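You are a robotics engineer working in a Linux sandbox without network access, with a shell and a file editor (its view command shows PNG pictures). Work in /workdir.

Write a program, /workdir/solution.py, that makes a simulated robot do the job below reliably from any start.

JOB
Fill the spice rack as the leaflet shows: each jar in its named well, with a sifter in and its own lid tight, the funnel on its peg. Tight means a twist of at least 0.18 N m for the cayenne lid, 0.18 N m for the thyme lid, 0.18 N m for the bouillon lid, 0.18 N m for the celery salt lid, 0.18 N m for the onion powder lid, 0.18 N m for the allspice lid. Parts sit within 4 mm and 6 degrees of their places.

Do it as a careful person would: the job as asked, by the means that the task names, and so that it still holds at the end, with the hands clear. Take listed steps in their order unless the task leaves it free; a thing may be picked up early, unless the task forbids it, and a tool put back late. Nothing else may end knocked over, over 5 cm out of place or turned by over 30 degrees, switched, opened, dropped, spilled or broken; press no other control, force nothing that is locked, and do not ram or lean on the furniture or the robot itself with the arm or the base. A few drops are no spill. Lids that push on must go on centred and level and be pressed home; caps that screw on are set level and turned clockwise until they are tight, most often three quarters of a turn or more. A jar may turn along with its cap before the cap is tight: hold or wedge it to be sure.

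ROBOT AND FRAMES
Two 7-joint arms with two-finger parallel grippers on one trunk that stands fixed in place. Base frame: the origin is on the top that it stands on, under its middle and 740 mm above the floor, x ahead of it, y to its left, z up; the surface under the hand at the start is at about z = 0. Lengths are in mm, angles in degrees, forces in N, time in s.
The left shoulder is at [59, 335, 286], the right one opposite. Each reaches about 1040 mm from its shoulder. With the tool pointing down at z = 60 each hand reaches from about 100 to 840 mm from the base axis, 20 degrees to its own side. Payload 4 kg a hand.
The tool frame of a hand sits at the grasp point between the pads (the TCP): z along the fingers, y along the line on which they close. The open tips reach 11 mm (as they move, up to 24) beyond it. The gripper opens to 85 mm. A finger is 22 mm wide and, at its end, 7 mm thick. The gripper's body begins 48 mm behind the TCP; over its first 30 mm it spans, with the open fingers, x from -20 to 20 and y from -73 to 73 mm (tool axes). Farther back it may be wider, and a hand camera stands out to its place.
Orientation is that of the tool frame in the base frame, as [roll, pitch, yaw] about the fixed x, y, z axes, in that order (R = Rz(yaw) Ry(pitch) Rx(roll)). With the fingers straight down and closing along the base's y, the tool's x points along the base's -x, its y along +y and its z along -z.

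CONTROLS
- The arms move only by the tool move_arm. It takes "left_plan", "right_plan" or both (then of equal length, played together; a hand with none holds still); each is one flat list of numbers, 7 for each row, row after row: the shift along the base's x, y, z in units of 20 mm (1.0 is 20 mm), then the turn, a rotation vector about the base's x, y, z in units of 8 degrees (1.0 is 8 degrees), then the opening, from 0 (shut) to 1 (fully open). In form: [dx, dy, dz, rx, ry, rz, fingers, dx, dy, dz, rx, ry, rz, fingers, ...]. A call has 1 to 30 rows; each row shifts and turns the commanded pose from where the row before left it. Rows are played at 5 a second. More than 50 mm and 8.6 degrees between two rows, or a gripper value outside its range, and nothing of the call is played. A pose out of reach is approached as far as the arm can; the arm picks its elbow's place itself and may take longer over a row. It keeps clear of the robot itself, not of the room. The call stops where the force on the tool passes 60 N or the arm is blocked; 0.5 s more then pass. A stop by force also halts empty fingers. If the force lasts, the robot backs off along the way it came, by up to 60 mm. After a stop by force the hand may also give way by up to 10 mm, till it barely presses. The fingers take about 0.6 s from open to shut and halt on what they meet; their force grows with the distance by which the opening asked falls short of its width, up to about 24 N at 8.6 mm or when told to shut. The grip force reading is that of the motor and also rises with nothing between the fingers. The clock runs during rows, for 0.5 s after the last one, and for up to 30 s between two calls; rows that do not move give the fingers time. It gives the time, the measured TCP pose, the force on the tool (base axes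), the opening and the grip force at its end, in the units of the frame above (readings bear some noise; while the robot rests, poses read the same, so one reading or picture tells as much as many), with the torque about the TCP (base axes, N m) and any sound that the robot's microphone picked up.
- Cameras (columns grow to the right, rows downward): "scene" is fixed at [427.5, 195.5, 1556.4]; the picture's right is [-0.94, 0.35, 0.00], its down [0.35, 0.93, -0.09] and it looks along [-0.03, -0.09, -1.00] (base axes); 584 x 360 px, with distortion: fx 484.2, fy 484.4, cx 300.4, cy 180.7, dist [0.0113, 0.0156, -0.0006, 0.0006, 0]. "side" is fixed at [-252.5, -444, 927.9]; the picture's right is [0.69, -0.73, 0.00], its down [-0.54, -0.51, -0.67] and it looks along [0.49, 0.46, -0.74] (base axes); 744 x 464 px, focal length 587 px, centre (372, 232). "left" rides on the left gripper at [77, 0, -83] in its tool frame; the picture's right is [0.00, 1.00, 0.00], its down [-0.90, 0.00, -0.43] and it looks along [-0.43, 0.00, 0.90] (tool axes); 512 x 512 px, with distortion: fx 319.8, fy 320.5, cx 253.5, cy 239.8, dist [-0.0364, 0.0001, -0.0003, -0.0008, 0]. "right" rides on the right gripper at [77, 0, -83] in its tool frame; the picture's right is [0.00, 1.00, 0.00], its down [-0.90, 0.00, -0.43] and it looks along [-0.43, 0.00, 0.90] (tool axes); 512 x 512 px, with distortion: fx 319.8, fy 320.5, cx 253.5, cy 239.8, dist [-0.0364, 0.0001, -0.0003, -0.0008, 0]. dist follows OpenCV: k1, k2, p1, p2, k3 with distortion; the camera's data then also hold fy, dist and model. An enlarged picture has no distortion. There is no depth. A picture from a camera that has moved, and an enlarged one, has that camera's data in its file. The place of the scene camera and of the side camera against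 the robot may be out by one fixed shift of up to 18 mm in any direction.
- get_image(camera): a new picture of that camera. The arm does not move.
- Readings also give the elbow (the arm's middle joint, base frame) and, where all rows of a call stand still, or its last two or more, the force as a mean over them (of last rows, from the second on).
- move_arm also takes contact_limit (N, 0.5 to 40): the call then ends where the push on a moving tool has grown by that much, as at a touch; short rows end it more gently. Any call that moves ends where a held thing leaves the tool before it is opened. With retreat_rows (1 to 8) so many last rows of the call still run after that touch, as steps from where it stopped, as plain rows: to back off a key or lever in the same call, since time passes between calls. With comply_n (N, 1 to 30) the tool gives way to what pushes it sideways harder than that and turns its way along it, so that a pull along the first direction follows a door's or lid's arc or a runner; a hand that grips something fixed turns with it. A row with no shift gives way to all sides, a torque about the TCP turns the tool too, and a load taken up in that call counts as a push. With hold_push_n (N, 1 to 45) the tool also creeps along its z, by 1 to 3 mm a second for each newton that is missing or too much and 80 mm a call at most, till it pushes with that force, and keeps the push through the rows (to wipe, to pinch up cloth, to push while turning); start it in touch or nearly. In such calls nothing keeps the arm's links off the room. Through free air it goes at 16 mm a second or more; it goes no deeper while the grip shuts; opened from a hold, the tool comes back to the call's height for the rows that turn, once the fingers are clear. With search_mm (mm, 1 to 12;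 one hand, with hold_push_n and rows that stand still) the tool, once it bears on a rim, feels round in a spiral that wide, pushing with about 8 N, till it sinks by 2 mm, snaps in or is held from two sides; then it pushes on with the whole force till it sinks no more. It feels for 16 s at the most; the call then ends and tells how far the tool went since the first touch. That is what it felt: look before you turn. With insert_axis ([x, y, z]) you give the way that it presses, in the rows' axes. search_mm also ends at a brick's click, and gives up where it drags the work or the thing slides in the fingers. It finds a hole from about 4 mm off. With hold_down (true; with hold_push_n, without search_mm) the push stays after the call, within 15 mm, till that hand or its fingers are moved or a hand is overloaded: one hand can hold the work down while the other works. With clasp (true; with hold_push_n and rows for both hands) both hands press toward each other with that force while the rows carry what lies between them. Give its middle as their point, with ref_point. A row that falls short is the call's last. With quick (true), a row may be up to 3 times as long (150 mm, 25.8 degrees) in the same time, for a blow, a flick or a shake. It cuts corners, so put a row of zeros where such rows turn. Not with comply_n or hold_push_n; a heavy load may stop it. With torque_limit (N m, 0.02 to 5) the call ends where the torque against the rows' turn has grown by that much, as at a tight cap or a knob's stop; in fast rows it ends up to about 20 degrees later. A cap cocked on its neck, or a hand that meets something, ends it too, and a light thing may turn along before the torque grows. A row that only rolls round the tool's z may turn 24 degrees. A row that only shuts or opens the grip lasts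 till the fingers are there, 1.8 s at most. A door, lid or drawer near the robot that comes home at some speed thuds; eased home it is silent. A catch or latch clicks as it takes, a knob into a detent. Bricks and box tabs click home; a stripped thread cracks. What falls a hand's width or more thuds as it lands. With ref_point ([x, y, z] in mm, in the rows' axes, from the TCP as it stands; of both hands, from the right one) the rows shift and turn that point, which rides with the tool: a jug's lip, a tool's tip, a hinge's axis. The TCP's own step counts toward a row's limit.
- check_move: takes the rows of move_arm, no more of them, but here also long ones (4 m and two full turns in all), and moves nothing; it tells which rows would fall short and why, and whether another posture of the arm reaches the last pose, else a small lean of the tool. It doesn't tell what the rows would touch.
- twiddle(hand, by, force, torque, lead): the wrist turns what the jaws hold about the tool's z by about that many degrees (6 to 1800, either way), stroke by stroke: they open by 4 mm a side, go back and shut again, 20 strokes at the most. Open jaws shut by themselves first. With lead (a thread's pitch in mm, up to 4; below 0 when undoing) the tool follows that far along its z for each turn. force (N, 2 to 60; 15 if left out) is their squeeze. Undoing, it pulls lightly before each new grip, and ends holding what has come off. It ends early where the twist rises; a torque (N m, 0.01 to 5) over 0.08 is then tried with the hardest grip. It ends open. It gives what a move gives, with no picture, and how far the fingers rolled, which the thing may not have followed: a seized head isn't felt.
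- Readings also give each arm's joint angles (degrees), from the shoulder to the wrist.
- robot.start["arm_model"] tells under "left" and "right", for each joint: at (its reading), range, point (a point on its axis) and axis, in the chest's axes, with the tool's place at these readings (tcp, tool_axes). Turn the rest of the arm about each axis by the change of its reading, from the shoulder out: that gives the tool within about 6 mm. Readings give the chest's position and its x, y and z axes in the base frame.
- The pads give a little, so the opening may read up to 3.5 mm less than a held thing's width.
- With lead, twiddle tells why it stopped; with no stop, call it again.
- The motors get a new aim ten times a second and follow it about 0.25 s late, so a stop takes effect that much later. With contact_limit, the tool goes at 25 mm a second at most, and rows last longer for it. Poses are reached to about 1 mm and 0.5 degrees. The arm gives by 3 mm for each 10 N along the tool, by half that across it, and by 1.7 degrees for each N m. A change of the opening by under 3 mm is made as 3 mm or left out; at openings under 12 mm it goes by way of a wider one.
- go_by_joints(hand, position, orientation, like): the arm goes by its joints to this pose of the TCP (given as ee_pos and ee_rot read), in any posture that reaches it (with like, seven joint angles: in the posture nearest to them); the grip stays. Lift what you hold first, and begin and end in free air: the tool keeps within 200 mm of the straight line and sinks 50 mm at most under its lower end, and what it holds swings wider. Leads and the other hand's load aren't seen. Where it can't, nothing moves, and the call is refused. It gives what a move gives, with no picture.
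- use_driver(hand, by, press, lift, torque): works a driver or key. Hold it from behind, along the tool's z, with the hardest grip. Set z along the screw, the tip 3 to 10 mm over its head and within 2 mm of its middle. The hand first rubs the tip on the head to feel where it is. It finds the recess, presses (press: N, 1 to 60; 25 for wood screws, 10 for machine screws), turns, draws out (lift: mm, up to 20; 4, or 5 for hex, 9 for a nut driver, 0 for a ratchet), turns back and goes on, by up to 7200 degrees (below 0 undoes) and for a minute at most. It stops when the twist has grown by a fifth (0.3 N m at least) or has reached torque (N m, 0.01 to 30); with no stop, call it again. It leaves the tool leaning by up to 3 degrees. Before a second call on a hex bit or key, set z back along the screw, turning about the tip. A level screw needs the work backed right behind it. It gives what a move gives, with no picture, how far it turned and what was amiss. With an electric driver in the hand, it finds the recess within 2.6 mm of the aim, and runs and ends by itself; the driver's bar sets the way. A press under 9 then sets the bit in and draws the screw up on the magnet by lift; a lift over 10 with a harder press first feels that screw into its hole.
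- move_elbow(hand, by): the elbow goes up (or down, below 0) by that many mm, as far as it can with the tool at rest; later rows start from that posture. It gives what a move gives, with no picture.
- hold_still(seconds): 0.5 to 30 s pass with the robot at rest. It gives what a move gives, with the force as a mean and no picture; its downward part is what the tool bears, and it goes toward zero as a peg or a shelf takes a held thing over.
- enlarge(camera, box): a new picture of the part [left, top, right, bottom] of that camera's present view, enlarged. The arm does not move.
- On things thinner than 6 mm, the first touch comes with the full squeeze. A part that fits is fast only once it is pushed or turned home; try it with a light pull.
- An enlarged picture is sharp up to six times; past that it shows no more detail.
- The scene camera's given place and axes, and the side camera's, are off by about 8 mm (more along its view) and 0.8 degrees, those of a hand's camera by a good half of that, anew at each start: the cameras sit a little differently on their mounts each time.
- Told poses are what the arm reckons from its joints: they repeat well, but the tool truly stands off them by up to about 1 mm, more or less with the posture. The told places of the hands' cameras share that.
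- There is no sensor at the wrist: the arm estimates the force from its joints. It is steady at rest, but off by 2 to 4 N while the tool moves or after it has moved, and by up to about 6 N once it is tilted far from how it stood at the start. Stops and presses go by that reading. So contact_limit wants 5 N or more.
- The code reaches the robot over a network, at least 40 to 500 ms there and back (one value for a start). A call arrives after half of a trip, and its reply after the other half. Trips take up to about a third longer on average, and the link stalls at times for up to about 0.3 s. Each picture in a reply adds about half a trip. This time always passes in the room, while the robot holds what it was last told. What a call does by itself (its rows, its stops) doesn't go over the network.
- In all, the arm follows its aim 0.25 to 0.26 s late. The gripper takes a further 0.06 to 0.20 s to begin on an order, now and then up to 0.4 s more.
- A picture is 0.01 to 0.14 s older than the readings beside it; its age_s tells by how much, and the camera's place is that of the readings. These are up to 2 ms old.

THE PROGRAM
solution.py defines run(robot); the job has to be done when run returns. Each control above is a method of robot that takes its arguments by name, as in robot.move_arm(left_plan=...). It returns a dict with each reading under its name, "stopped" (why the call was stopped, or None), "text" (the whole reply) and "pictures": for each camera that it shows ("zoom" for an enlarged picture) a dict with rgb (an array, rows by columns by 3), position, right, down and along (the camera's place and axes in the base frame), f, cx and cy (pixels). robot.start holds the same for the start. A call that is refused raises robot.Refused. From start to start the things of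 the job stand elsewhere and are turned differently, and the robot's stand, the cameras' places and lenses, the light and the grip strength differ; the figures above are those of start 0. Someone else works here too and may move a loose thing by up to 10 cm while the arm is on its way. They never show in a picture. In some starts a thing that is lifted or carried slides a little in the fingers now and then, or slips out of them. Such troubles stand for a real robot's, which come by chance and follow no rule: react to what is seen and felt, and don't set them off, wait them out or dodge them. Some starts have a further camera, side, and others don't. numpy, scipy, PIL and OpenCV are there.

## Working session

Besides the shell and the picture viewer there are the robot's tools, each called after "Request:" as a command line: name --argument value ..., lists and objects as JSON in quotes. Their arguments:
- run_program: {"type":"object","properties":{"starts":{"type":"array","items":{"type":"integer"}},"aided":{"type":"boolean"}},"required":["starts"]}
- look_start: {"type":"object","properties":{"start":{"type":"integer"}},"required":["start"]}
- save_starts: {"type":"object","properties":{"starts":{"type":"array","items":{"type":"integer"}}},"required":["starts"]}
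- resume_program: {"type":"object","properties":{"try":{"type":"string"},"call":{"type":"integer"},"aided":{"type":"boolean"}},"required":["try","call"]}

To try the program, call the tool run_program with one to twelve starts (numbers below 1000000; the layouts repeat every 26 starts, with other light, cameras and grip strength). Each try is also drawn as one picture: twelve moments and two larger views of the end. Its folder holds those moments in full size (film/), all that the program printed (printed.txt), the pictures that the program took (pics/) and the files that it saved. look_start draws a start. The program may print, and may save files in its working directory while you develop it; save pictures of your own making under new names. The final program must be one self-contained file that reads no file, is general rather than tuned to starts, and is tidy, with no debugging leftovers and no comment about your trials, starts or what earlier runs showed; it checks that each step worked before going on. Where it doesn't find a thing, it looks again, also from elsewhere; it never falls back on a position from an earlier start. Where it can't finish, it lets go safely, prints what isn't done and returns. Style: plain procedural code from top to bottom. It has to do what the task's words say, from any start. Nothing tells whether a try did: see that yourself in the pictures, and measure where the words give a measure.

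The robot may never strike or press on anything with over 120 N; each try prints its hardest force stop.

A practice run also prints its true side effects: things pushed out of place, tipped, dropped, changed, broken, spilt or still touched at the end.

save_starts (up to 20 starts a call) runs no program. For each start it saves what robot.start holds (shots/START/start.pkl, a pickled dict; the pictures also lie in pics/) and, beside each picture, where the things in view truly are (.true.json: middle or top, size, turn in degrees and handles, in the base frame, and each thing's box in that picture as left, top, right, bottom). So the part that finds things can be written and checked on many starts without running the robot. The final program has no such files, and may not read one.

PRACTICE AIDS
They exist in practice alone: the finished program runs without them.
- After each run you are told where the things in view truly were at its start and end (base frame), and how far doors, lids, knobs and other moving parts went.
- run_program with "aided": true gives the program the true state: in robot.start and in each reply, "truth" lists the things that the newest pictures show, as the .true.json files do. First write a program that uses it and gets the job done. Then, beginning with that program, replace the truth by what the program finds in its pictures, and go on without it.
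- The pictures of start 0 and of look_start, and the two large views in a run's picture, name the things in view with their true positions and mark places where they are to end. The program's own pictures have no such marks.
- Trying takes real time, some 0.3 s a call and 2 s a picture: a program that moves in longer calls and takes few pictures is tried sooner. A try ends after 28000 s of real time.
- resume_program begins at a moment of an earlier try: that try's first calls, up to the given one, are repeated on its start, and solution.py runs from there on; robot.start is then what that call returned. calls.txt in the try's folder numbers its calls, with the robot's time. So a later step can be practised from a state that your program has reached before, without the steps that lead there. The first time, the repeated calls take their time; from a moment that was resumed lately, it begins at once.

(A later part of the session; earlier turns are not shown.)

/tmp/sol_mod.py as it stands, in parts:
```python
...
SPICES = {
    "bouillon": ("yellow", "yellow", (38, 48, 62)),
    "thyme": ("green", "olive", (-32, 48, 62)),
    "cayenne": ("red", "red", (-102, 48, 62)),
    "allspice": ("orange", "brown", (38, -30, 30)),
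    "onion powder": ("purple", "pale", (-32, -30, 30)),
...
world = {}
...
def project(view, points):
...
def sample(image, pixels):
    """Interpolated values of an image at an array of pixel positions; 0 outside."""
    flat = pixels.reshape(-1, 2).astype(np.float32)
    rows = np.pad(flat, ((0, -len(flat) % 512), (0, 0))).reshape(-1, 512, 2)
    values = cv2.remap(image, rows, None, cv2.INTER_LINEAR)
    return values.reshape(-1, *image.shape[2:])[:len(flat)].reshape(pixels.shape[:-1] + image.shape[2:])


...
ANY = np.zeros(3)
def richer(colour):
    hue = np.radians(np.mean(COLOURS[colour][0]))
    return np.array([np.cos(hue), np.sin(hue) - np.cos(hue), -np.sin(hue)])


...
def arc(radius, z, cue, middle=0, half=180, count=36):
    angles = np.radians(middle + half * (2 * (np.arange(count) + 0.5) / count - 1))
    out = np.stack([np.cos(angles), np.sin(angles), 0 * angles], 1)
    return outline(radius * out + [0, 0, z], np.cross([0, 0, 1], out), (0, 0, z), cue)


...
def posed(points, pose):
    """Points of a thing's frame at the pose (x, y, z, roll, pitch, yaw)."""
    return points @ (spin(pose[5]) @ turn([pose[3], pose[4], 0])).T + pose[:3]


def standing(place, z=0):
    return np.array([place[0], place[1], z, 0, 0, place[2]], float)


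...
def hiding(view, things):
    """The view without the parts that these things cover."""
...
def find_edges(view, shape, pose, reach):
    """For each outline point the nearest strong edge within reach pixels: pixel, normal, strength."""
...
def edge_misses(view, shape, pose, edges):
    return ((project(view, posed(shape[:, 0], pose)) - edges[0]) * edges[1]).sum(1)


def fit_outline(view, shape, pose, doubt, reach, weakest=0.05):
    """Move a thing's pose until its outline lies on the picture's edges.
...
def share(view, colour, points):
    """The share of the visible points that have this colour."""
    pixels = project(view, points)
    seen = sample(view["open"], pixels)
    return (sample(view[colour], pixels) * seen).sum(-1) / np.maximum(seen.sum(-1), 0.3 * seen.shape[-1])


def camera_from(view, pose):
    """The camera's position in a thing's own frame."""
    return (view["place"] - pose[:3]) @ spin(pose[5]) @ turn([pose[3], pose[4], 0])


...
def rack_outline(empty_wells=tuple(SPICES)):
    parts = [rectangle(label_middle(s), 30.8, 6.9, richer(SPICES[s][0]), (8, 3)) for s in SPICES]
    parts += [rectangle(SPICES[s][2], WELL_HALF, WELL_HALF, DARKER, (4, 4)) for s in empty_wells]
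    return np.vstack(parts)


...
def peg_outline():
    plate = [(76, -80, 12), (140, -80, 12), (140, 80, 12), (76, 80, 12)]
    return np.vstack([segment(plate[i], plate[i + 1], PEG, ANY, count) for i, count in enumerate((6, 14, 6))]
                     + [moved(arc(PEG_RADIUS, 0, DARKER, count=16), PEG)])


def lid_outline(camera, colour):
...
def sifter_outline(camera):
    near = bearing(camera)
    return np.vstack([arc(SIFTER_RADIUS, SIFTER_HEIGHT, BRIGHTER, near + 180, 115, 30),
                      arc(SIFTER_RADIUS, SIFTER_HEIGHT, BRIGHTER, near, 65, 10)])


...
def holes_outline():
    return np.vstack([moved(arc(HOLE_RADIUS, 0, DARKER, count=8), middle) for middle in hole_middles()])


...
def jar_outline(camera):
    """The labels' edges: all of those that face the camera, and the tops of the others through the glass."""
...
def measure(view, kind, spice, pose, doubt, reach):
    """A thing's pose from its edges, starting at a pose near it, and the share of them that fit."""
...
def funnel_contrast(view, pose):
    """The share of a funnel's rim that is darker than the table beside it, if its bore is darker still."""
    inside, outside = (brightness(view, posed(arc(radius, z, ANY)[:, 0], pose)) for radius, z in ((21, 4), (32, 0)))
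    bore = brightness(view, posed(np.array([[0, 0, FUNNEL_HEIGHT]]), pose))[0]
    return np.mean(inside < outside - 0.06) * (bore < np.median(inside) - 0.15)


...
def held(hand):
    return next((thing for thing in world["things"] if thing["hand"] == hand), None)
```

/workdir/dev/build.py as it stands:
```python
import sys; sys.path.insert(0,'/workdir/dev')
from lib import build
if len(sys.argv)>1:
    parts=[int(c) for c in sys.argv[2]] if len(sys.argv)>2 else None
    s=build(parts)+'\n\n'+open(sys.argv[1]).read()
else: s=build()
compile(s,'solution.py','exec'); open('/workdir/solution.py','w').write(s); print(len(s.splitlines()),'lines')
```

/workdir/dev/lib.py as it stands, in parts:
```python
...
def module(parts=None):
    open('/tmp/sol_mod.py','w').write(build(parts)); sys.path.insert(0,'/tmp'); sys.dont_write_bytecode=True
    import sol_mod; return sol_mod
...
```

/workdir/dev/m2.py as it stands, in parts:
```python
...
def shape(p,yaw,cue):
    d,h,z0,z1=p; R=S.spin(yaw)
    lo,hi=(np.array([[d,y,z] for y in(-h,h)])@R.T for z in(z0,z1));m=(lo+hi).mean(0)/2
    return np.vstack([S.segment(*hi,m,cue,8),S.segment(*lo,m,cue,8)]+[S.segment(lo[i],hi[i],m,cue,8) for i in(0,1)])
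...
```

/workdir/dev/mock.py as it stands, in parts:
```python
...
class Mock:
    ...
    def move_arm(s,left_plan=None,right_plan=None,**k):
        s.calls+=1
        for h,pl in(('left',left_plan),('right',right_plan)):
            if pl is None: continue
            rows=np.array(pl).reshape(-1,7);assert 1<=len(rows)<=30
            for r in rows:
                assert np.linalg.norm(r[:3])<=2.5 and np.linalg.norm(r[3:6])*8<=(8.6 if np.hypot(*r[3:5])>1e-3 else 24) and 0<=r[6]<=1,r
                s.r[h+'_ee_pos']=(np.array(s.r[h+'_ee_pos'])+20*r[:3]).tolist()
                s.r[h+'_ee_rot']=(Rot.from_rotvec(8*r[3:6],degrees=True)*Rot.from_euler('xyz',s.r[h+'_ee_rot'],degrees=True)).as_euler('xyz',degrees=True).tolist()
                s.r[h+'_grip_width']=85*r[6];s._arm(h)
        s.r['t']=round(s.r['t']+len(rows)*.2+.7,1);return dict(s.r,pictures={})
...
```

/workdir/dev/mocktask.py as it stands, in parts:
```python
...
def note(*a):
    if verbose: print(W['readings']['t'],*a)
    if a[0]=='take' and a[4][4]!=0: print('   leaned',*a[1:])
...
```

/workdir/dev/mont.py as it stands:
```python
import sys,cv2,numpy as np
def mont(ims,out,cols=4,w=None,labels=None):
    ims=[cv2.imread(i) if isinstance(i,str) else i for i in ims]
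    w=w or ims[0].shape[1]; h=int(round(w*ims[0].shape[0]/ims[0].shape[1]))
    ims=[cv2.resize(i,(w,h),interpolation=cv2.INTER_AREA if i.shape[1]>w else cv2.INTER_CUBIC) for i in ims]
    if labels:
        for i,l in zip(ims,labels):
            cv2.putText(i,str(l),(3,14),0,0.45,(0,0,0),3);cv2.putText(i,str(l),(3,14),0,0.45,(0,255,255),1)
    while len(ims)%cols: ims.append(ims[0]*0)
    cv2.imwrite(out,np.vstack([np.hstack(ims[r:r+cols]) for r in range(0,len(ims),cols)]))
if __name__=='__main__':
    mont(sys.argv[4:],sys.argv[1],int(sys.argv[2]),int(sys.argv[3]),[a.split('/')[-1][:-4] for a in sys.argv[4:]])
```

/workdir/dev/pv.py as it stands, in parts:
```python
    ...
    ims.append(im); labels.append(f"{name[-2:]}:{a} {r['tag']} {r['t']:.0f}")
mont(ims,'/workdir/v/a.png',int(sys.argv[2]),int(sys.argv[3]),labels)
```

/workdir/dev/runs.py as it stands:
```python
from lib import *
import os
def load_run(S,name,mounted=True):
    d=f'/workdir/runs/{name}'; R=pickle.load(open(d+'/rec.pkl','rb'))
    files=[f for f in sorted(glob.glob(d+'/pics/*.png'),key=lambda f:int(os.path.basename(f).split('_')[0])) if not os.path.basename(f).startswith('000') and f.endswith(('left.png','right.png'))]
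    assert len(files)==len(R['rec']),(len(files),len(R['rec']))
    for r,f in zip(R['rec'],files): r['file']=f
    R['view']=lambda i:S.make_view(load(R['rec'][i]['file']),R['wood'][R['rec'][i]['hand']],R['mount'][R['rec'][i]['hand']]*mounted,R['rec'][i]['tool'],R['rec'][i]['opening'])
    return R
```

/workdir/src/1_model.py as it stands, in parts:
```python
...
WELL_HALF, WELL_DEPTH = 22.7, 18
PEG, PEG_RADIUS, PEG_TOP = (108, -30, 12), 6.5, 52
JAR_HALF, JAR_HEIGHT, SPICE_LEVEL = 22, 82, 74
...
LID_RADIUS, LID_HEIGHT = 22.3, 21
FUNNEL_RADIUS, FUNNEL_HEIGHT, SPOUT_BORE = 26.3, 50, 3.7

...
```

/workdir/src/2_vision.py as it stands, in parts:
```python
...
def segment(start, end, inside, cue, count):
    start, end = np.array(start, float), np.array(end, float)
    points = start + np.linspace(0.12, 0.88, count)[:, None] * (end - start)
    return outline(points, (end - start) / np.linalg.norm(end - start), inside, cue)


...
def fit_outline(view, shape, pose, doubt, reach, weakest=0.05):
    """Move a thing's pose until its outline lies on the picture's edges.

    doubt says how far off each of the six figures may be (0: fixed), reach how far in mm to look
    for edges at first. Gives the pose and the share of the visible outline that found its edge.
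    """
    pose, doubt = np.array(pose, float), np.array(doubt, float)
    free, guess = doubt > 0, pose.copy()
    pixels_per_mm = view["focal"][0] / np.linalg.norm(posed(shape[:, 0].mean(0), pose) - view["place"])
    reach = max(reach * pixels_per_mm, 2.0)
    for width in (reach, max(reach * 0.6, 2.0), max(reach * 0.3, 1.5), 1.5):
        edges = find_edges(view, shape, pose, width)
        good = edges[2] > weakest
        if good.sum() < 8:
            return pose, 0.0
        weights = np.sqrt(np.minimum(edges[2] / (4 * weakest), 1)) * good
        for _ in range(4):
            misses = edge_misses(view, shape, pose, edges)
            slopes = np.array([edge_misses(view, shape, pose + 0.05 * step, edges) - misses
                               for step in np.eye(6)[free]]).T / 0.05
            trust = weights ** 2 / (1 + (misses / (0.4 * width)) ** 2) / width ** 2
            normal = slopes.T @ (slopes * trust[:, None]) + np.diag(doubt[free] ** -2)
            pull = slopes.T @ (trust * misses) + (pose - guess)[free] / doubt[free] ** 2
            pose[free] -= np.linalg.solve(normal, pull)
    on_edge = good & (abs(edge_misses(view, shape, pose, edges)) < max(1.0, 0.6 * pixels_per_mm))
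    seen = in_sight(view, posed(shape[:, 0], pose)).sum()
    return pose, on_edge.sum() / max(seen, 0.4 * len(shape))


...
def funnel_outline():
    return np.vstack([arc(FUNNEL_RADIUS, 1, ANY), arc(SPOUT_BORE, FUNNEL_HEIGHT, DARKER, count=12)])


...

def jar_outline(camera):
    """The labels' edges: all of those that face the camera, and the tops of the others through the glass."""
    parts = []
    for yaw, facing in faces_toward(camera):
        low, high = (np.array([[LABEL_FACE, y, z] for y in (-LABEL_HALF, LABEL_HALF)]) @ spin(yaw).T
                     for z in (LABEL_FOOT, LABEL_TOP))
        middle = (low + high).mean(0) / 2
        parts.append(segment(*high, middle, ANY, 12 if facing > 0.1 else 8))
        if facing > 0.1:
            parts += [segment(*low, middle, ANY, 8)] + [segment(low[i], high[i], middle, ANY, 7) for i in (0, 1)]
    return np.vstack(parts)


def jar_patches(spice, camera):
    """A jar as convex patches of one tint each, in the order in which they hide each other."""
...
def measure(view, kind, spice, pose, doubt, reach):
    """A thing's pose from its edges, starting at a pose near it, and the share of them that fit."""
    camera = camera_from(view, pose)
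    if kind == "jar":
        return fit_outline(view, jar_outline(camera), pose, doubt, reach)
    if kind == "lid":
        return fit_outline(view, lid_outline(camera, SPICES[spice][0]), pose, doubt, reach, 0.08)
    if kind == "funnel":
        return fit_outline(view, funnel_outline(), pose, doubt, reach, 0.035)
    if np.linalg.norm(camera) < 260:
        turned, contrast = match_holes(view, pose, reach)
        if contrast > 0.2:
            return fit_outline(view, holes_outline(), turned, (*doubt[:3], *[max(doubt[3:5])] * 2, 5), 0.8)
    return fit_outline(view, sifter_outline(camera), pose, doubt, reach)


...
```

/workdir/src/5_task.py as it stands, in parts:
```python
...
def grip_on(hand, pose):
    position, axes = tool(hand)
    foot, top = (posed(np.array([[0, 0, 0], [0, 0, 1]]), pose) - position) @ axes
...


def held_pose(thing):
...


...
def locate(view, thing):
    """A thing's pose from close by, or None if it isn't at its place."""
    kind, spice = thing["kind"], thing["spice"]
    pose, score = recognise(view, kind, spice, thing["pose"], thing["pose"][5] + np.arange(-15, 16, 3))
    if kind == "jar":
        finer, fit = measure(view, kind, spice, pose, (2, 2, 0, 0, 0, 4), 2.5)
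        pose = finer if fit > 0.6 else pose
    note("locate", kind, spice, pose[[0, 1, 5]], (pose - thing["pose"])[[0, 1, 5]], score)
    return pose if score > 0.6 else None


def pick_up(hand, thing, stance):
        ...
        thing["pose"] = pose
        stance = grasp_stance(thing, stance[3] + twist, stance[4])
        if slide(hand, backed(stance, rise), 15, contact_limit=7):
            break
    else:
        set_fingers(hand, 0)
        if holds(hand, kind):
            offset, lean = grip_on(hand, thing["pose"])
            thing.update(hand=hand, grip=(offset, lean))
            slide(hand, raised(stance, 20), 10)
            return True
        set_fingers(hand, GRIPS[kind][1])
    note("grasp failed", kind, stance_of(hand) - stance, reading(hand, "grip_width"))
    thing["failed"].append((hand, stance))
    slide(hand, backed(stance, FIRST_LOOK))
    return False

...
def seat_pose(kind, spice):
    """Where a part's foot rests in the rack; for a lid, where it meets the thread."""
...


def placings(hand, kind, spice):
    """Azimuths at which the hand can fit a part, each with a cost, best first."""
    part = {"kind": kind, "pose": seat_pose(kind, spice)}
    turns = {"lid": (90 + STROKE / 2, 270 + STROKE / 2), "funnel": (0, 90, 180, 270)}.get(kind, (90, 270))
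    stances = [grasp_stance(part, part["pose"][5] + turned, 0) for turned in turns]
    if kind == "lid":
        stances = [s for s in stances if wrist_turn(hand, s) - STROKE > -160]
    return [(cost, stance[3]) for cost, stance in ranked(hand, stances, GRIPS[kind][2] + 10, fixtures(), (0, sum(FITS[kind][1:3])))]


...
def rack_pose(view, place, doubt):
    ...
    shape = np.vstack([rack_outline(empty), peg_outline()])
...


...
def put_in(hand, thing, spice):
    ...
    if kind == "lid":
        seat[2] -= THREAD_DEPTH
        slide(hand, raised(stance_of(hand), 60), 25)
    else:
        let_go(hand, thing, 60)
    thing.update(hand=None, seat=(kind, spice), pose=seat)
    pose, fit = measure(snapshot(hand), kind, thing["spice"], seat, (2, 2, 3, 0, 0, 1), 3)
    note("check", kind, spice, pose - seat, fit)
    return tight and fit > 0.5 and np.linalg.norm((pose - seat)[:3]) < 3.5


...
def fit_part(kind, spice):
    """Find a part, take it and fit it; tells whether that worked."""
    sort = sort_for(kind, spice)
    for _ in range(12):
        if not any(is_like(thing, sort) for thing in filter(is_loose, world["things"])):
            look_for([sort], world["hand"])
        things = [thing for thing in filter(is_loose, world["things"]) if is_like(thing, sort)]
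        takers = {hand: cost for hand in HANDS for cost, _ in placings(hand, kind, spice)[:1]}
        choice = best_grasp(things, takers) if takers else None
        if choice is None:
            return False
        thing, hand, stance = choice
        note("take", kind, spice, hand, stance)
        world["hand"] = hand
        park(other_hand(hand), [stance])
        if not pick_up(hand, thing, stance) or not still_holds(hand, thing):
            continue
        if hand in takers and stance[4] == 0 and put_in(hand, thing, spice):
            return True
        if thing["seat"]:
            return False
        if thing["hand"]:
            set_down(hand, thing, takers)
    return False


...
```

```bash
cd /workdir; cat > dev/t4.py <<'E'
from runs import *
from mont import mont
S=module([1,2,3,4,5]);np.set_printoptions(precision=2,suppress=True,linewidth=200)
from sol_mod import *
ims=[]
def show(v,shape,pose,label,crop=True,size=500):
    c=project(v,posed(shape[:,0],pose));m=(c.max(0)+c.min(0))/2;k=max(np.ptp(c,axis=0).max()*.62,50)
    if not crop: m=np.array([256,256.]);k=256
    sc=size/(2*k)
    M=np.array([[sc,0,size/2-sc*m[0]],[0,sc,size/2-sc*m[1]]])
    im=cv2.warpAffine(np.clip(v['rgb']*(0.55+0.45*v['open'][...,None]),0,255).astype(np.uint8)[:,:,::-1].copy(),M,(size,size),flags=cv2.INTER_CUBIC)
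    e=find_edges(v,shape,pose,1.5); ok=(e[2]>.04)&(abs(edge_misses(v,shape,pose,e))<1.2)
    for p,o in zip((c-m)*sc+size/2,ok): cv2.circle(im,tuple(int(round(x*8)) for x in p),12,(255,255,0) if o else (255,0,255),-1,cv2.LINE_AA,3)
    cv2.putText(im,label,(3,14),0,.5,(255,0,0),1);ims.append(im)
RUNS={}
def at(run,t):
    R=RUNS[run]=RUNS.get(run) or load_run(S,run); i=int(np.argmin([abs(r['t']-t) for r in R['rec']])); r=R['rec'][i]
    world.update(things=[dict(t) for t in r['things']],rack=r['rack'],leaflet=R['leaflet'],readings={r['hand']+'_ee_pos':r['tool'][0],r['hand']+'_ee_rot':Rotation.from_matrix(r['tool'][1]).as_euler('xyz',degrees=True),r['hand']+'_grip_width':r['opening']})
    th=held(r['hand'])
    if th: th['pose']=held_pose(th)
    return R['view'](i),th,r
def shape_of(v,kind,pose,spice=None):
    c=camera_from(v,pose)
    return {'jar':lambda:jar_outline(c),'lid':lambda:lid_outline(c,SPICES[spice or 'thyme'][0]),'sifter':lambda:np.vstack([holes_outline(),sifter_outline(c)]),'funnel':funnel_outline}[kind]()
def done(cols=3,w=500): mont(ims,'/workdir/v/a.png',cols,w)
E
cat > dev/t5.py <<'E'
from t4 import *
for run,t in (('020_start25',257.8),('020_start25',1038.6),('020_start2',335.5),('020_start0',1392.2),('020_start0',184),('020_start25',200.9)):
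    v,th,r=at(run,t); v=hiding(v,[th])
    filled=[x for x in world['things'] if x['seat']]
    empty=[s for s in SPICES if not any(x['seat']==('jar',s) for x in filled)]
    q,f=rack_pose(v,world['rack'],3)
    show(hiding(v,filled),np.vstack([rack_outline(empty),peg_outline()]),q,f'{run[-2:]} {t} {f:.2f}',False)
done()
E
cd dev; python3 t5.py
```

```text
(no output)
```

View /workdir/v/a.png

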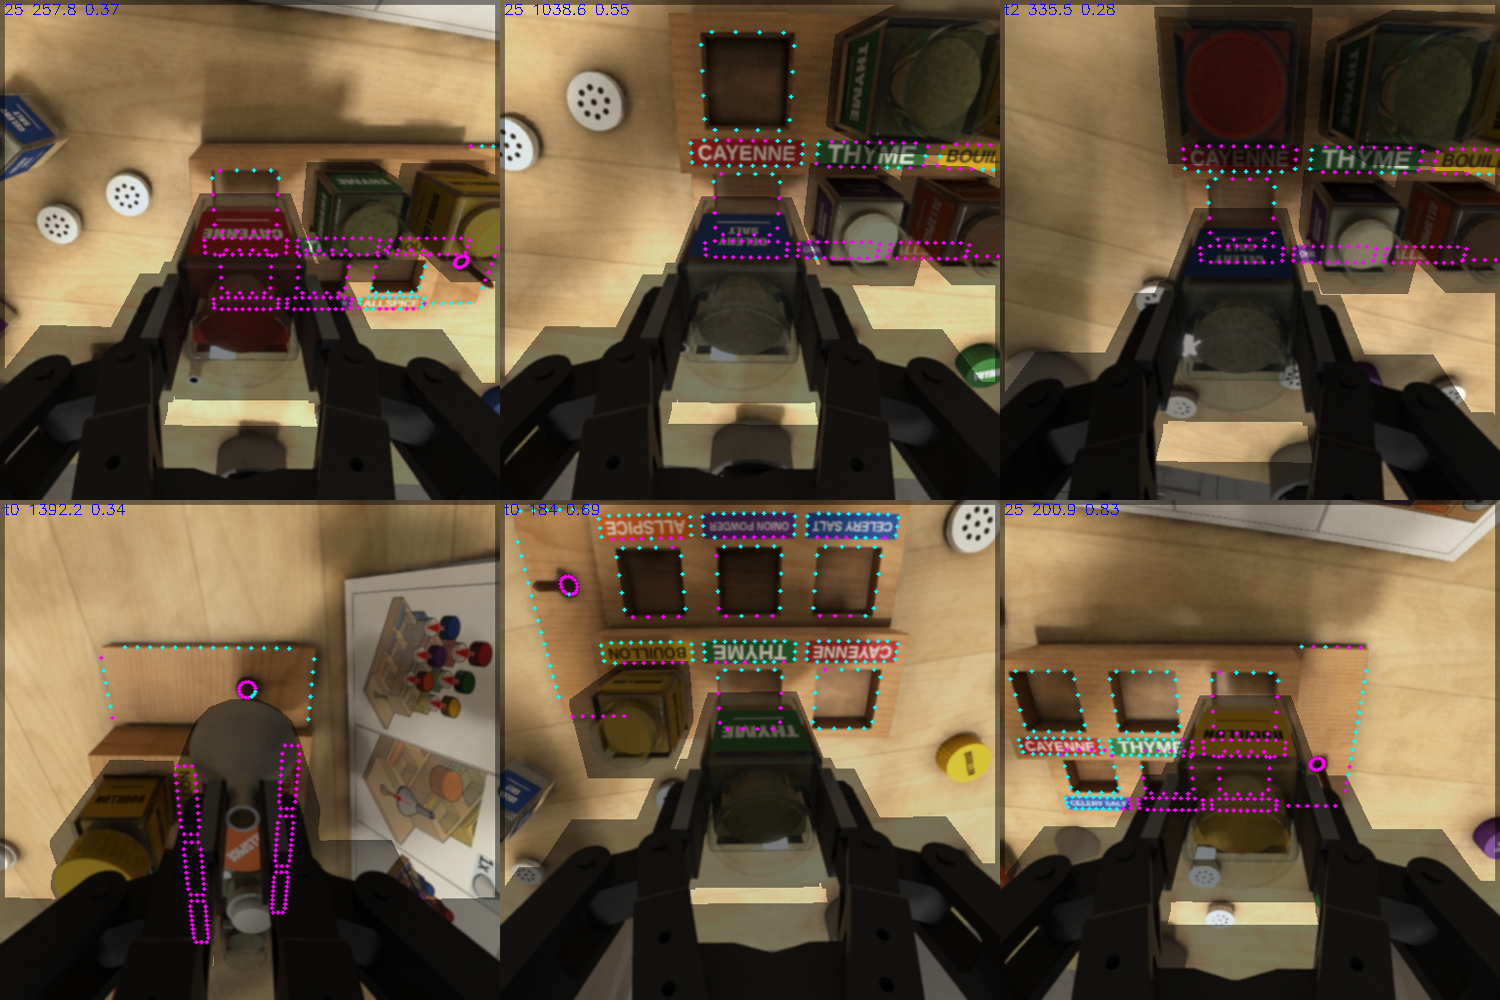

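```bash
cd /workdir; cat > dev/t5.py <<'E'
from t4 import *
for run,t,kind,spice,xy in (('020_start25',1203.5,'lid','allspice',(431,-406.7)),('020_start25',1222.9,'lid','allspice',(431,-406.7)),('020_start25',1817.6,'funnel',None,(206.8,84.2)),('020_start25',1822.2,'funnel',None,(206.8,84.2)),('020_start2',1367.3,'funnel',None,(195,-253.5)),('020_start0',1480.8,'funnel',None,(224.1,85.8))):
    v,th,r=at(run,t)
    pose,fit=measure(v,kind,spice,standing((*xy,0)),(8,8,0,0,0,0),3 if kind=='funnel' else 6)
    like=funnel_contrast(v,pose) if kind=='funnel' else share(v,'orange',posed(arc(.82*22.3,21,ANY)[:,0],pose))
    show(v,shape_of(v,kind,pose,spice),pose,f'{run[-2:]} {t} {fit:.2f} {like:.2f}')
    if kind=='lid':
        c=sample(v['rgb'],project(v,posed(arc(.82*22.3,21,ANY,count=8)[:,0],pose)));l=np.log(c+12);a,b=l[:,0]-l[:,1]-.02,l[:,1]-l[:,2]-.07
        print(c.round(),np.degrees(np.arctan2(b,a)),np.hypot(a,b),RUNS[run]['wood'])
for run,t in (('020_start0',184),('020_start25',999.4)):
    v,th,r=at(run,t)
    for d in ((4,4,1,0,3,0),(4,4,1,3,3,3)):
        pose,fit=measure(v,'jar',th['spice'],th['pose'],d,3);print(pose-th['pose'],fit)
    show(v,shape_of(v,'jar',pose),pose,f'{run[-2:]} {t} {fit:.2f}')
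v,th,r=at('020_start0',1232.7); seat=seat_pose('lid','bouillon')-[0,0,5,0,0,0]
pose,fit=measure(v,'lid','bouillon',seat,(2,2,3,0,0,1),3);show(v,shape_of(v,'lid',pose,'bouillon'),pose,f'{fit:.2f}')
done()
E
cd dev; python3 t5.py
```

```text
[[218. 130.  70.]
 [217. 123.  60.]
 [218. 122.  62.]
 [217. 129.  74.]
 [218. 146.  99.]
 [217. 154. 110.]
 [218. 148. 100.]
 [218. 139.  85.]] [46.46 47.6  45.84 42.72 38.37 38.7  40.45 42.75] [0.67 0.75 0.74 0.63 0.45 0.39 0.45 0.54] {'left': array([219. , 177.5, 120. ]), 'right': array([224., 190., 132.])}
[[213. 116.  61.]
 [210. 109.  52.]
 [210. 109.  55.]
 [212. 117.  67.]
 [211. 130.  88.]
 [213. 138.  98.]
 [214. 131.  87.]
 [213. 123.  75.]] [41.68 43.41 41.79 38.33 33.   31.73 34.12 37.3 ] [0.73 0.81 0.78 0.67 0.51 0.45 0.53 0.62] {'left': array([219. , 177.5, 120. ]), 'right': array([224., 190., 132.])}
[-0.07  0.73  0.49  0.    0.16  0.  ] 0.8095238095238095
[0.06 1.03 0.58 0.46 0.13 0.02] 0.8095238095238095
[ 2.13  0.96  0.69  0.   -3.23  0.  ] 0.9285714285714286
[ 2.16  0.66  0.66 -0.46 -3.24  0.16] 0.9047619047619048
```

View /workdir/v/a.png

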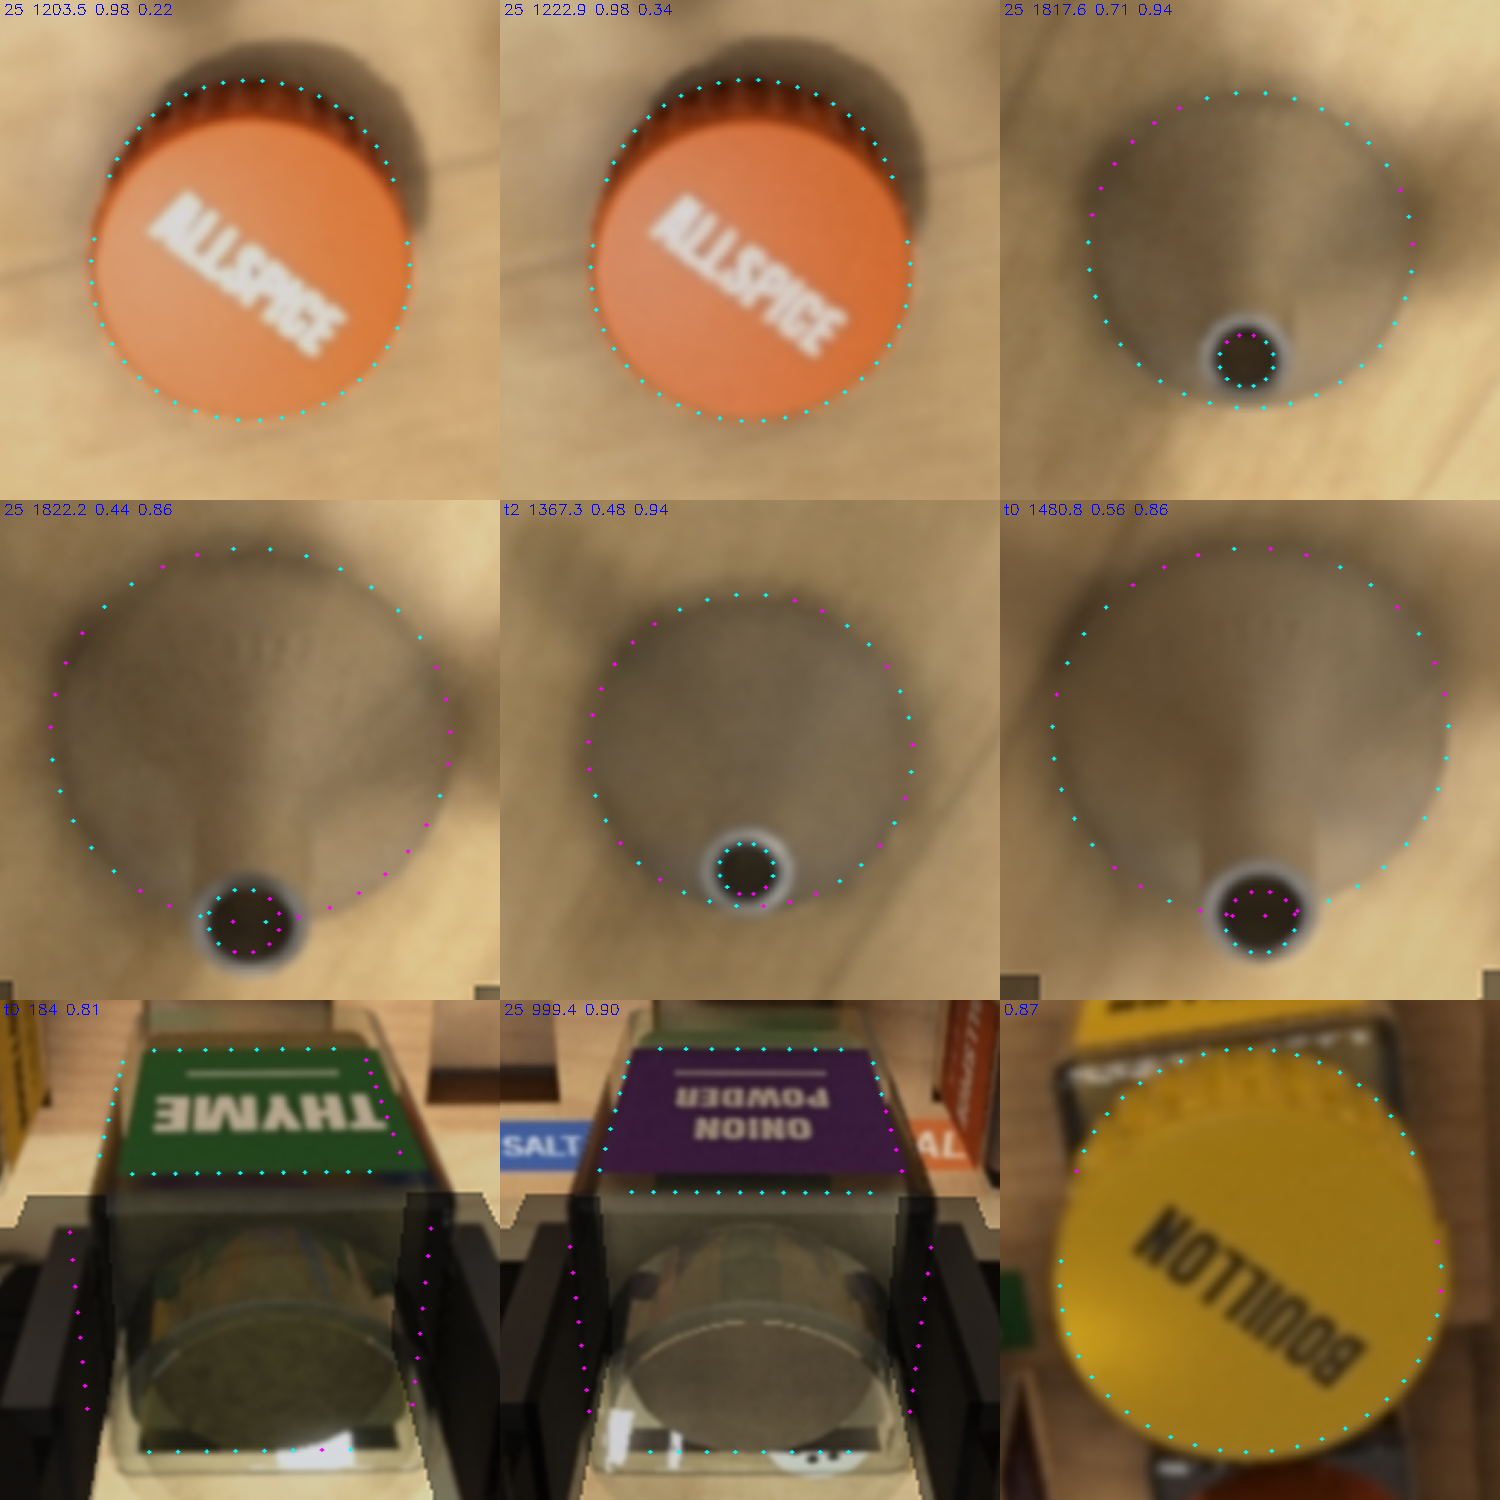

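```bash
cd /workdir; cat > dev/t5.py <<'E'
from t4 import *
import sol_mod
orig=sol_mod.jar_outline
for run in ('020_start0','020_start25','020_start2'):
    at(run,0);R=RUNS[run];n=0
    for i,r in enumerate(R['rec']):
        if r['tag']!='take_aim':continue
        v,th,r=at(run,r['t'])
        if th['kind']!='jar' or (run!='020_start0' and 350<r['t']<940): continue
        p,A=r['tool'];out=[]
        g=(np.array([th['grip'][0][0],0,th['grip'][0][2]]),th['grip'][1]); start=held_pose(dict(th,grip=g))
        for cue,pose0 in ((None,th['pose']),(None,start),(richer(SPICES[th['spice']][0]),start)):
            sh=jar_outline(camera_from(v,pose0))
            if cue is not None: sh[:,3]=cue
            q,f=fit_outline(v,sh,pose0,(4,4,1,0,3,0),3); out.append(np.r_[grip_on(r['hand'],q)[0],grip_on(r['hand'],q)[1],f])
        print(run[-2:],r['hand'][0],th['spice'][:4],*[o.round(1) for o in out])
E
cd dev; python3 t5.py
```

```text
t0 l boui [ 0.4  0.9 71.9  0.2  1. ] [ 0.4  0.9 71.9  0.2  1. ] [ 0.4  1.3 71.7  0.9  1. ]
t0 l thym [ 0.2 -1.2 72.3  0.2  0.8] [ 0.1  1.4 72.5  0.2  0.9] [ 0.1  1.6 72.7  0.1  0.9]
t0 l thym [ 0.6 -1.5 71.9  0.4  0.8] [ 0.5  1.1 72.   0.4  0.9] [ 0.5  1.3 72.3  0.3  0.9]
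t0 l thym [ 0.9 -1.8 71.4  0.4  0.8] [ 0.9  0.9 71.5  0.4  0.9] [ 0.8  1.  71.9  0.3  0.9]
t0 l thym [ 0.6 -1.3 71.3  0.5  0.8] [ 0.7  1.4 71.3  0.5  0.9] [ 0.4  1.4 71.6  0.6  0.9]
t0 l caye [ 1.7  1.4 71.9 -0.   1. ] [ 1.7  1.4 71.9 -0.   1. ] [ 1.6  1.3 72.   0.   1. ]
t0 l alls [-1.1  0.9 71.2  0.   1. ] [-1.   0.9 71.2  0.   1. ] [-1.2  0.9 71.6  0.1  0.8]
t0 l onio [ 0.6  0.4 72.3  0.2  1. ] [ 0.6  0.4 72.3  0.3  1. ] [ 0.6  0.5 72.7  0.   0.8]
t0 l cele [-0.4  1.  71.6  0.2  1. ] [-0.4  1.  71.6  0.2  1. ] [-0.5  0.9 72.1  0.1  0.8]
25 l boui [ 0.6 -1.2 71.5  0.1  1. ] [ 0.7  1.3 71.5  0.1  0.8] [ 0.4 -0.8 71.6  0.7  1. ]
25 l thym [-0.7 -0.3 71.6  0.2  0.9] [-0.7 -0.3 71.7  0.2  0.9] [-0.9 -0.5 72.1  0.1  0.9]
25 l caye [ 0.6 -0.6 72.3 -0.1  1. ] [ 0.6 -0.6 72.3 -0.1  1. ] [ 0.5 -0.6 72.4 -0.1  1. ]
25 l caye [ 0.6 -1.5 71.7 -0.1  1. ] [ 0.6 -1.4 71.7 -0.   1. ] [ 0.6 -1.5 71.9 -0.1  1. ]
25 l caye [ 1.1 -1.  71.3 -0.1  1. ] [ 1.1 -1.  71.3 -0.1  1. ] [ 1.1 -1.  71.4 -0.   1. ]
25 l caye [ 1.  -0.9 71.2 -0.2  1. ] [ 1.  -0.9 71.2 -0.2  1. ] [ 0.9 -0.9 71.4 -0.1  1. ]
25 l caye [ 0.2 -0.8 72.1  0.3  1. ] [ 0.2 -0.8 72.1  0.2  1. ] [ 0.2 -0.8 72.1  0.3  1. ]
25 l caye [ 0.3 -0.8 71.7  0.4  1. ] [ 0.3 -0.8 71.7  0.4  1. ] [ 0.3 -0.8 71.8  0.5  1. ]
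25 l caye [ 0.1 -0.7 71.8  0.6  1. ] [ 0.1 -0.7 71.8  0.6  1. ] [ 0.1 -0.7 71.8  0.7  1. ]
25 l caye [-0.1 -1.1 71.5  0.4  1. ] [-0.1 -1.1 71.5  0.4  1. ] [-0.1 -1.2 71.6  0.5  1. ]
25 r alls [-0.5  0.4 72.2 -0.1  1. ] [-0.5  0.4 72.2 -0.1  1. ] [-0.4  0.8 72.6  0.1  0.8]
25 r onio [ 2.6 -0.2 71.8 -3.4  0.9] [ 0.7 -0.2 71.7  0.1  1. ] [ 0.7 -0.2 72.4 -0.2  0.8]
25 l cele [ 0.1 -1.2 71.6  0.2  0.9] [ 0.1 -1.2 71.6  0.2  0.9] [ 0.1 -1.2 72.2  0.   0.9]
t2 l boui [-0.  -0.6 71.1  0.1  1. ] [-0.  -0.6 71.1  0.1  1. ] [-0.5 -0.4 71.5  0.8  1. ]
t2 l thym [ 0.  -0.  72.   0.5  0.9] [ 0.  -0.  72.   0.5  0.9] [ 0.1 -0.  72.6  0.2  0.9]
t2 l caye [-0.  -0.  71.9  0.3  1. ] [ 0.   0.  71.9  0.3  1. ] [-0.  -0.  72.   0.3  0.9]
t2 l caye [-0.1 -0.  71.6  0.3  0.9] [-0.1  0.  71.6  0.3  0.9] [-0.1  0.  71.7  0.2  0.9]
t2 l caye [ 0.2  0.  71.3  0.2  0.9] [ 0.2  0.  71.3  0.2  0.9] [ 0.1  0.  71.5  0.2  0.9]
t2 l alls [ 0.3 -0.5 71.4 -0.3  1. ] [ 0.3 -0.5 71.4 -0.3  1. ] [ 0.1 -0.6 72.1 -1.1  0.8]
t2 l onio [ 0.3 -0.2 71.4  0.1  0.9] [ 0.3 -0.2 71.4  0.1  0.9] [ 0.2 -0.2 72.  -0.1  0.8]
t2 l cele [ 0.7 -0.1 71.4 -0.1  0.9] [ 0.7 -0.1 71.4 -0.1  0.9] [ 0.7 -0.1 71.9 -0.4  0.9]
t2 l cele [ 0.8 -0.1 71.   0.1  0.9] [ 0.8 -0.1 71.   0.1  0.9] [ 0.8 -0.1 71.4 -0.1  0.9]
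t2 l cele [ 0.4 -0.1 70.9  0.   0.9] [ 0.4 -0.1 71.   0.1  0.9] [ 0.4 -0.1 71.2 -0.1  0.8]
```

```bash
cd /workdir; python3 - <<'E'
import re
def sub(f,a,b,n=1):
    s=open(f).read(); assert s.count(a)>=1,(f,a); open(f,'w').write(s.replace(a,b) if n==0 else s.replace(a,b,n))
V='src/2_vision.py';T='src/5_task.py';M='src/1_model.py'
sub(V,"max(seen, 0.4 * len(shape))","max(seen, min(0.4 * len(shape), 30))")
sub(V,"def jar_outline(camera):","def jar_outline(camera, cue):")
sub(V,"""        parts.append(segment(*high, middle, ANY, 12 if facing > 0.1 else 8))
        if facing > 0.1:
            parts += [segment(*low, middle, ANY, 8)] + [segment(low[i], high[i], middle, ANY, 7) for i in (0, 1)]
""","""        if facing > 0.1:
            parts += [segment(*high, middle, cue, 12), segment(*low, middle, cue, 8)]
            parts += [segment(low[i], high[i], middle, cue, 7) for i in (0, 1)]
        else:
            parts.append(segment(*high, middle, ANY, 8))
""")
sub(V,"""        return fit_outline(view, jar_outline(camera), pose, doubt, reach)
""","""        pose, _ = fit_outline(view, jar_outline(camera, richer(SPICES[spice][0])), pose, doubt, reach)
        return fit_outline(view, jar_outline(camera, ANY), pose, doubt, 1)
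""")
sub(M,"26.3, 50, 3.7","26.3, 50, 4.4")
sub(T,"""    note("locate", kind""","""    if kind == "lid":
        score = measure(view, kind, spice, pose, (2, 2, 0, 0, 0, 0), 1)[1]
    note("locate", kind""")
sub(T,"return pose if score > 0.6 else None","return pose if score > (0.4 if kind == \"funnel\" else 0.6) else None")
sub(T,"grip=(offset, lean))","grip=(offset * [1, 0, 1], lean))")
sub(T,"""    return tight and fit > 0.5 and np.linalg.norm((pose - seat)[:3]) < 3.5""","""    return tight and fit > 0.5 and np.hypot(*(pose - seat)[:2]) < 3.5 and abs(pose - seat)[2] < 5""")
sub(T,"for _ in range(12):","for _ in range(6):")
sub('dev/t4.py',"jar_outline(c)","jar_outline(c,ANY)")
E
cat > dev/t5.py <<'E'
from t4 import *
for run,t,kind,spice,xy in (('020_start25',1817.6,'funnel',None,(206.8,84.2)),('020_start25',1822.2,'funnel',None,(206.8,84.2)),('020_start2',1367.3,'funnel',None,(195,-253.5)),('020_start0',1480.8,'funnel',None,(224.1,85.8))):
    v,th,r=at(run,t)
    pose,fit=measure(v,kind,spice,standing((*xy,0)),(8,8,0,0,0,0),3)
    print(pose[:2]);show(v,shape_of(v,kind,pose,spice),pose,f'{run[-2:]} {t} {fit:.2f}')
for t in (1392.2,1405.7):
    v,th,r=at('020_start0',t);pose,fit=measure(v,'funnel',None,th['pose'],(4,4,1,0,3,0),3);print(grip_on(r['hand'],pose));show(v,funnel_outline(),pose,f'{fit:.2f}')
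    v=hiding(v,[th]);q,f=rack_pose(v,world['rack'],3);print(q-standing(world['rack']),f)
show(v,peg_outline(),q,f'{f:.2f}')
for run,t in (('020_start25',257.8),('020_start25',1038.6),('020_start2',335.5),('020_start0',184),('020_start25',200.9),('020_start25',999.4)):
    v,th,r=at(run,t); pose,fit=measure(v,'jar',th['spice'],th['pose'],(4,4,1,0,3,0),3)
    v=hiding(v,[th]);q,f=rack_pose(v,world['rack'],3);print(q-standing(world['rack']),f,grip_on(r['hand'],pose),fit)
v,th,r=at('020_start0',184);show(v,peg_outline()[-16:],standing(world['rack']),'')
done(4,380)
E
cd dev; python3 t5.py
```

```text
[206.91  84.1 ]
[206.77  83.92]
[ 194.76 -253.17]
[224.54  84.92]
(array([ 0.59,  0.24, 60.58]), np.float64(0.7325481912961135))
[ 1.02  0.7  -0.05  0.    0.   -0.03] 0.5714285714285714
(array([ 1.14, -0.21, 60.21]), np.float64(0.3187777791981603))
[-0.14 -0.64 -0.07  0.    0.   -0.01] 0.6216216216216216
[ 0.33 -0.31  0.3   0.    0.    0.09] 0.7777777777777778 (array([ 0.62, -0.59, 72.11]), np.float64(-0.035116074460258086)) 0.9523809523809523
[-1.11  0.66  0.51  0.    0.    0.2 ] 0.8035714285714286 (array([ 0.24, -1.27, 71.1 ]), np.float64(0.34753479710296986)) 0.9523809523809523
[ 0.07 -0.01  0.12  0.    0.    0.04] 0.7 (array([ 0.92, -0.08, 71.05]), np.float64(-0.09610050439629571)) 0.9523809523809523
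[-0.45  0.18 -0.2   0.    0.    0.02] 0.6883116883116883 (array([ 0.22,  1.55, 72.17]), np.float64(0.20084569428993113)) 0.9047619047619048
[-0.67  0.03  0.01  0.    0.    0.1 ] 0.8285714285714286 (array([ 0.78, -1.17, 71.21]), np.float64(0.17040675125291946)) 0.9761904761904762
[ 0.04  0.04 -0.03  0.    0.    0.11] 0.7542372881355932 (array([ 0.94, -0.15, 71.36]), np.float64(0.10420939430161338)) 1.0
```

View /workdir/v/a.png

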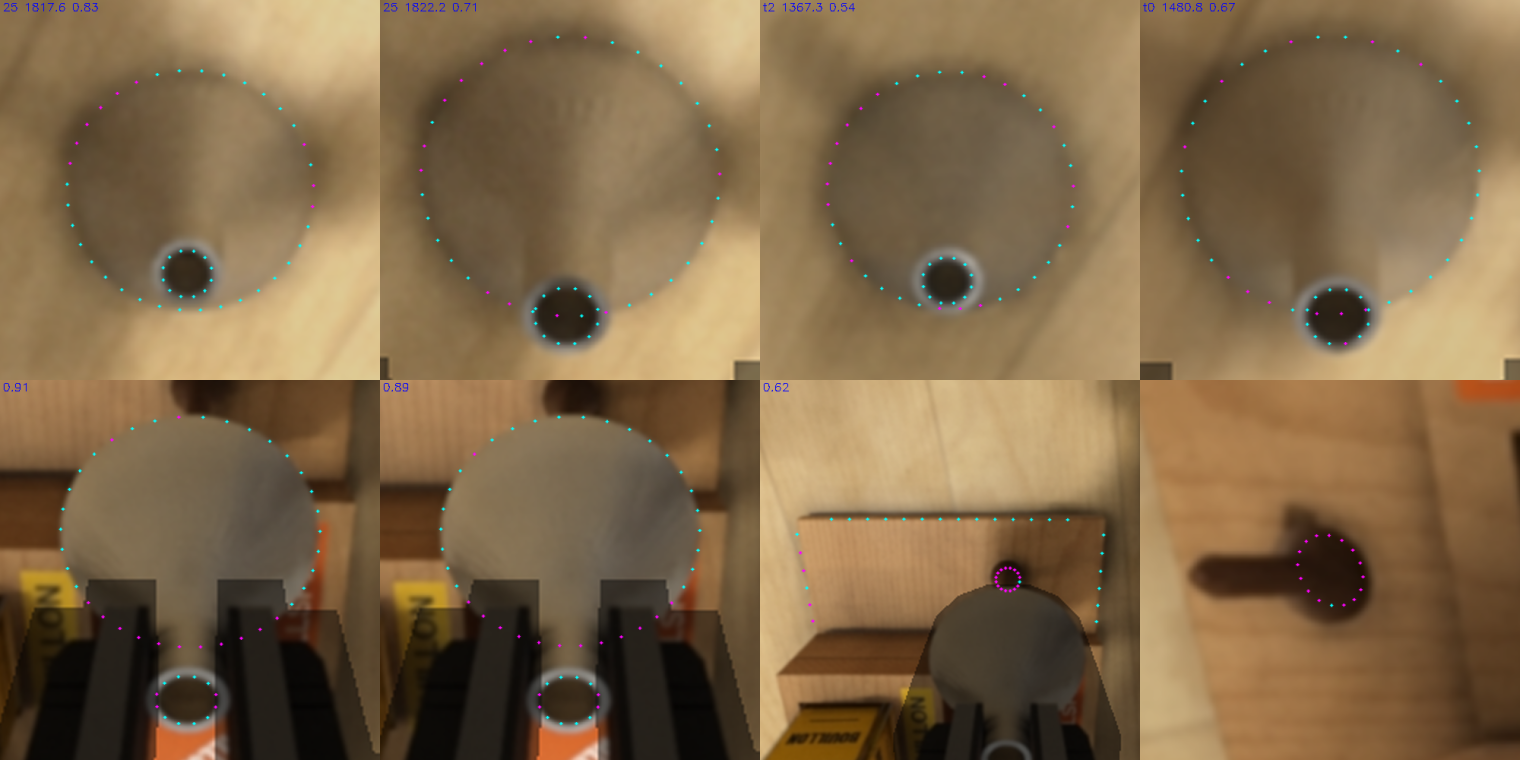

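```bash
cd /workdir; sed -i 's/(108, -30, 12), 6.5, 52/(108, -30, 12), 8, 52/' src/1_model.py; python3 dev/build.py dev/rec.py
```

```text
1563 lines
```

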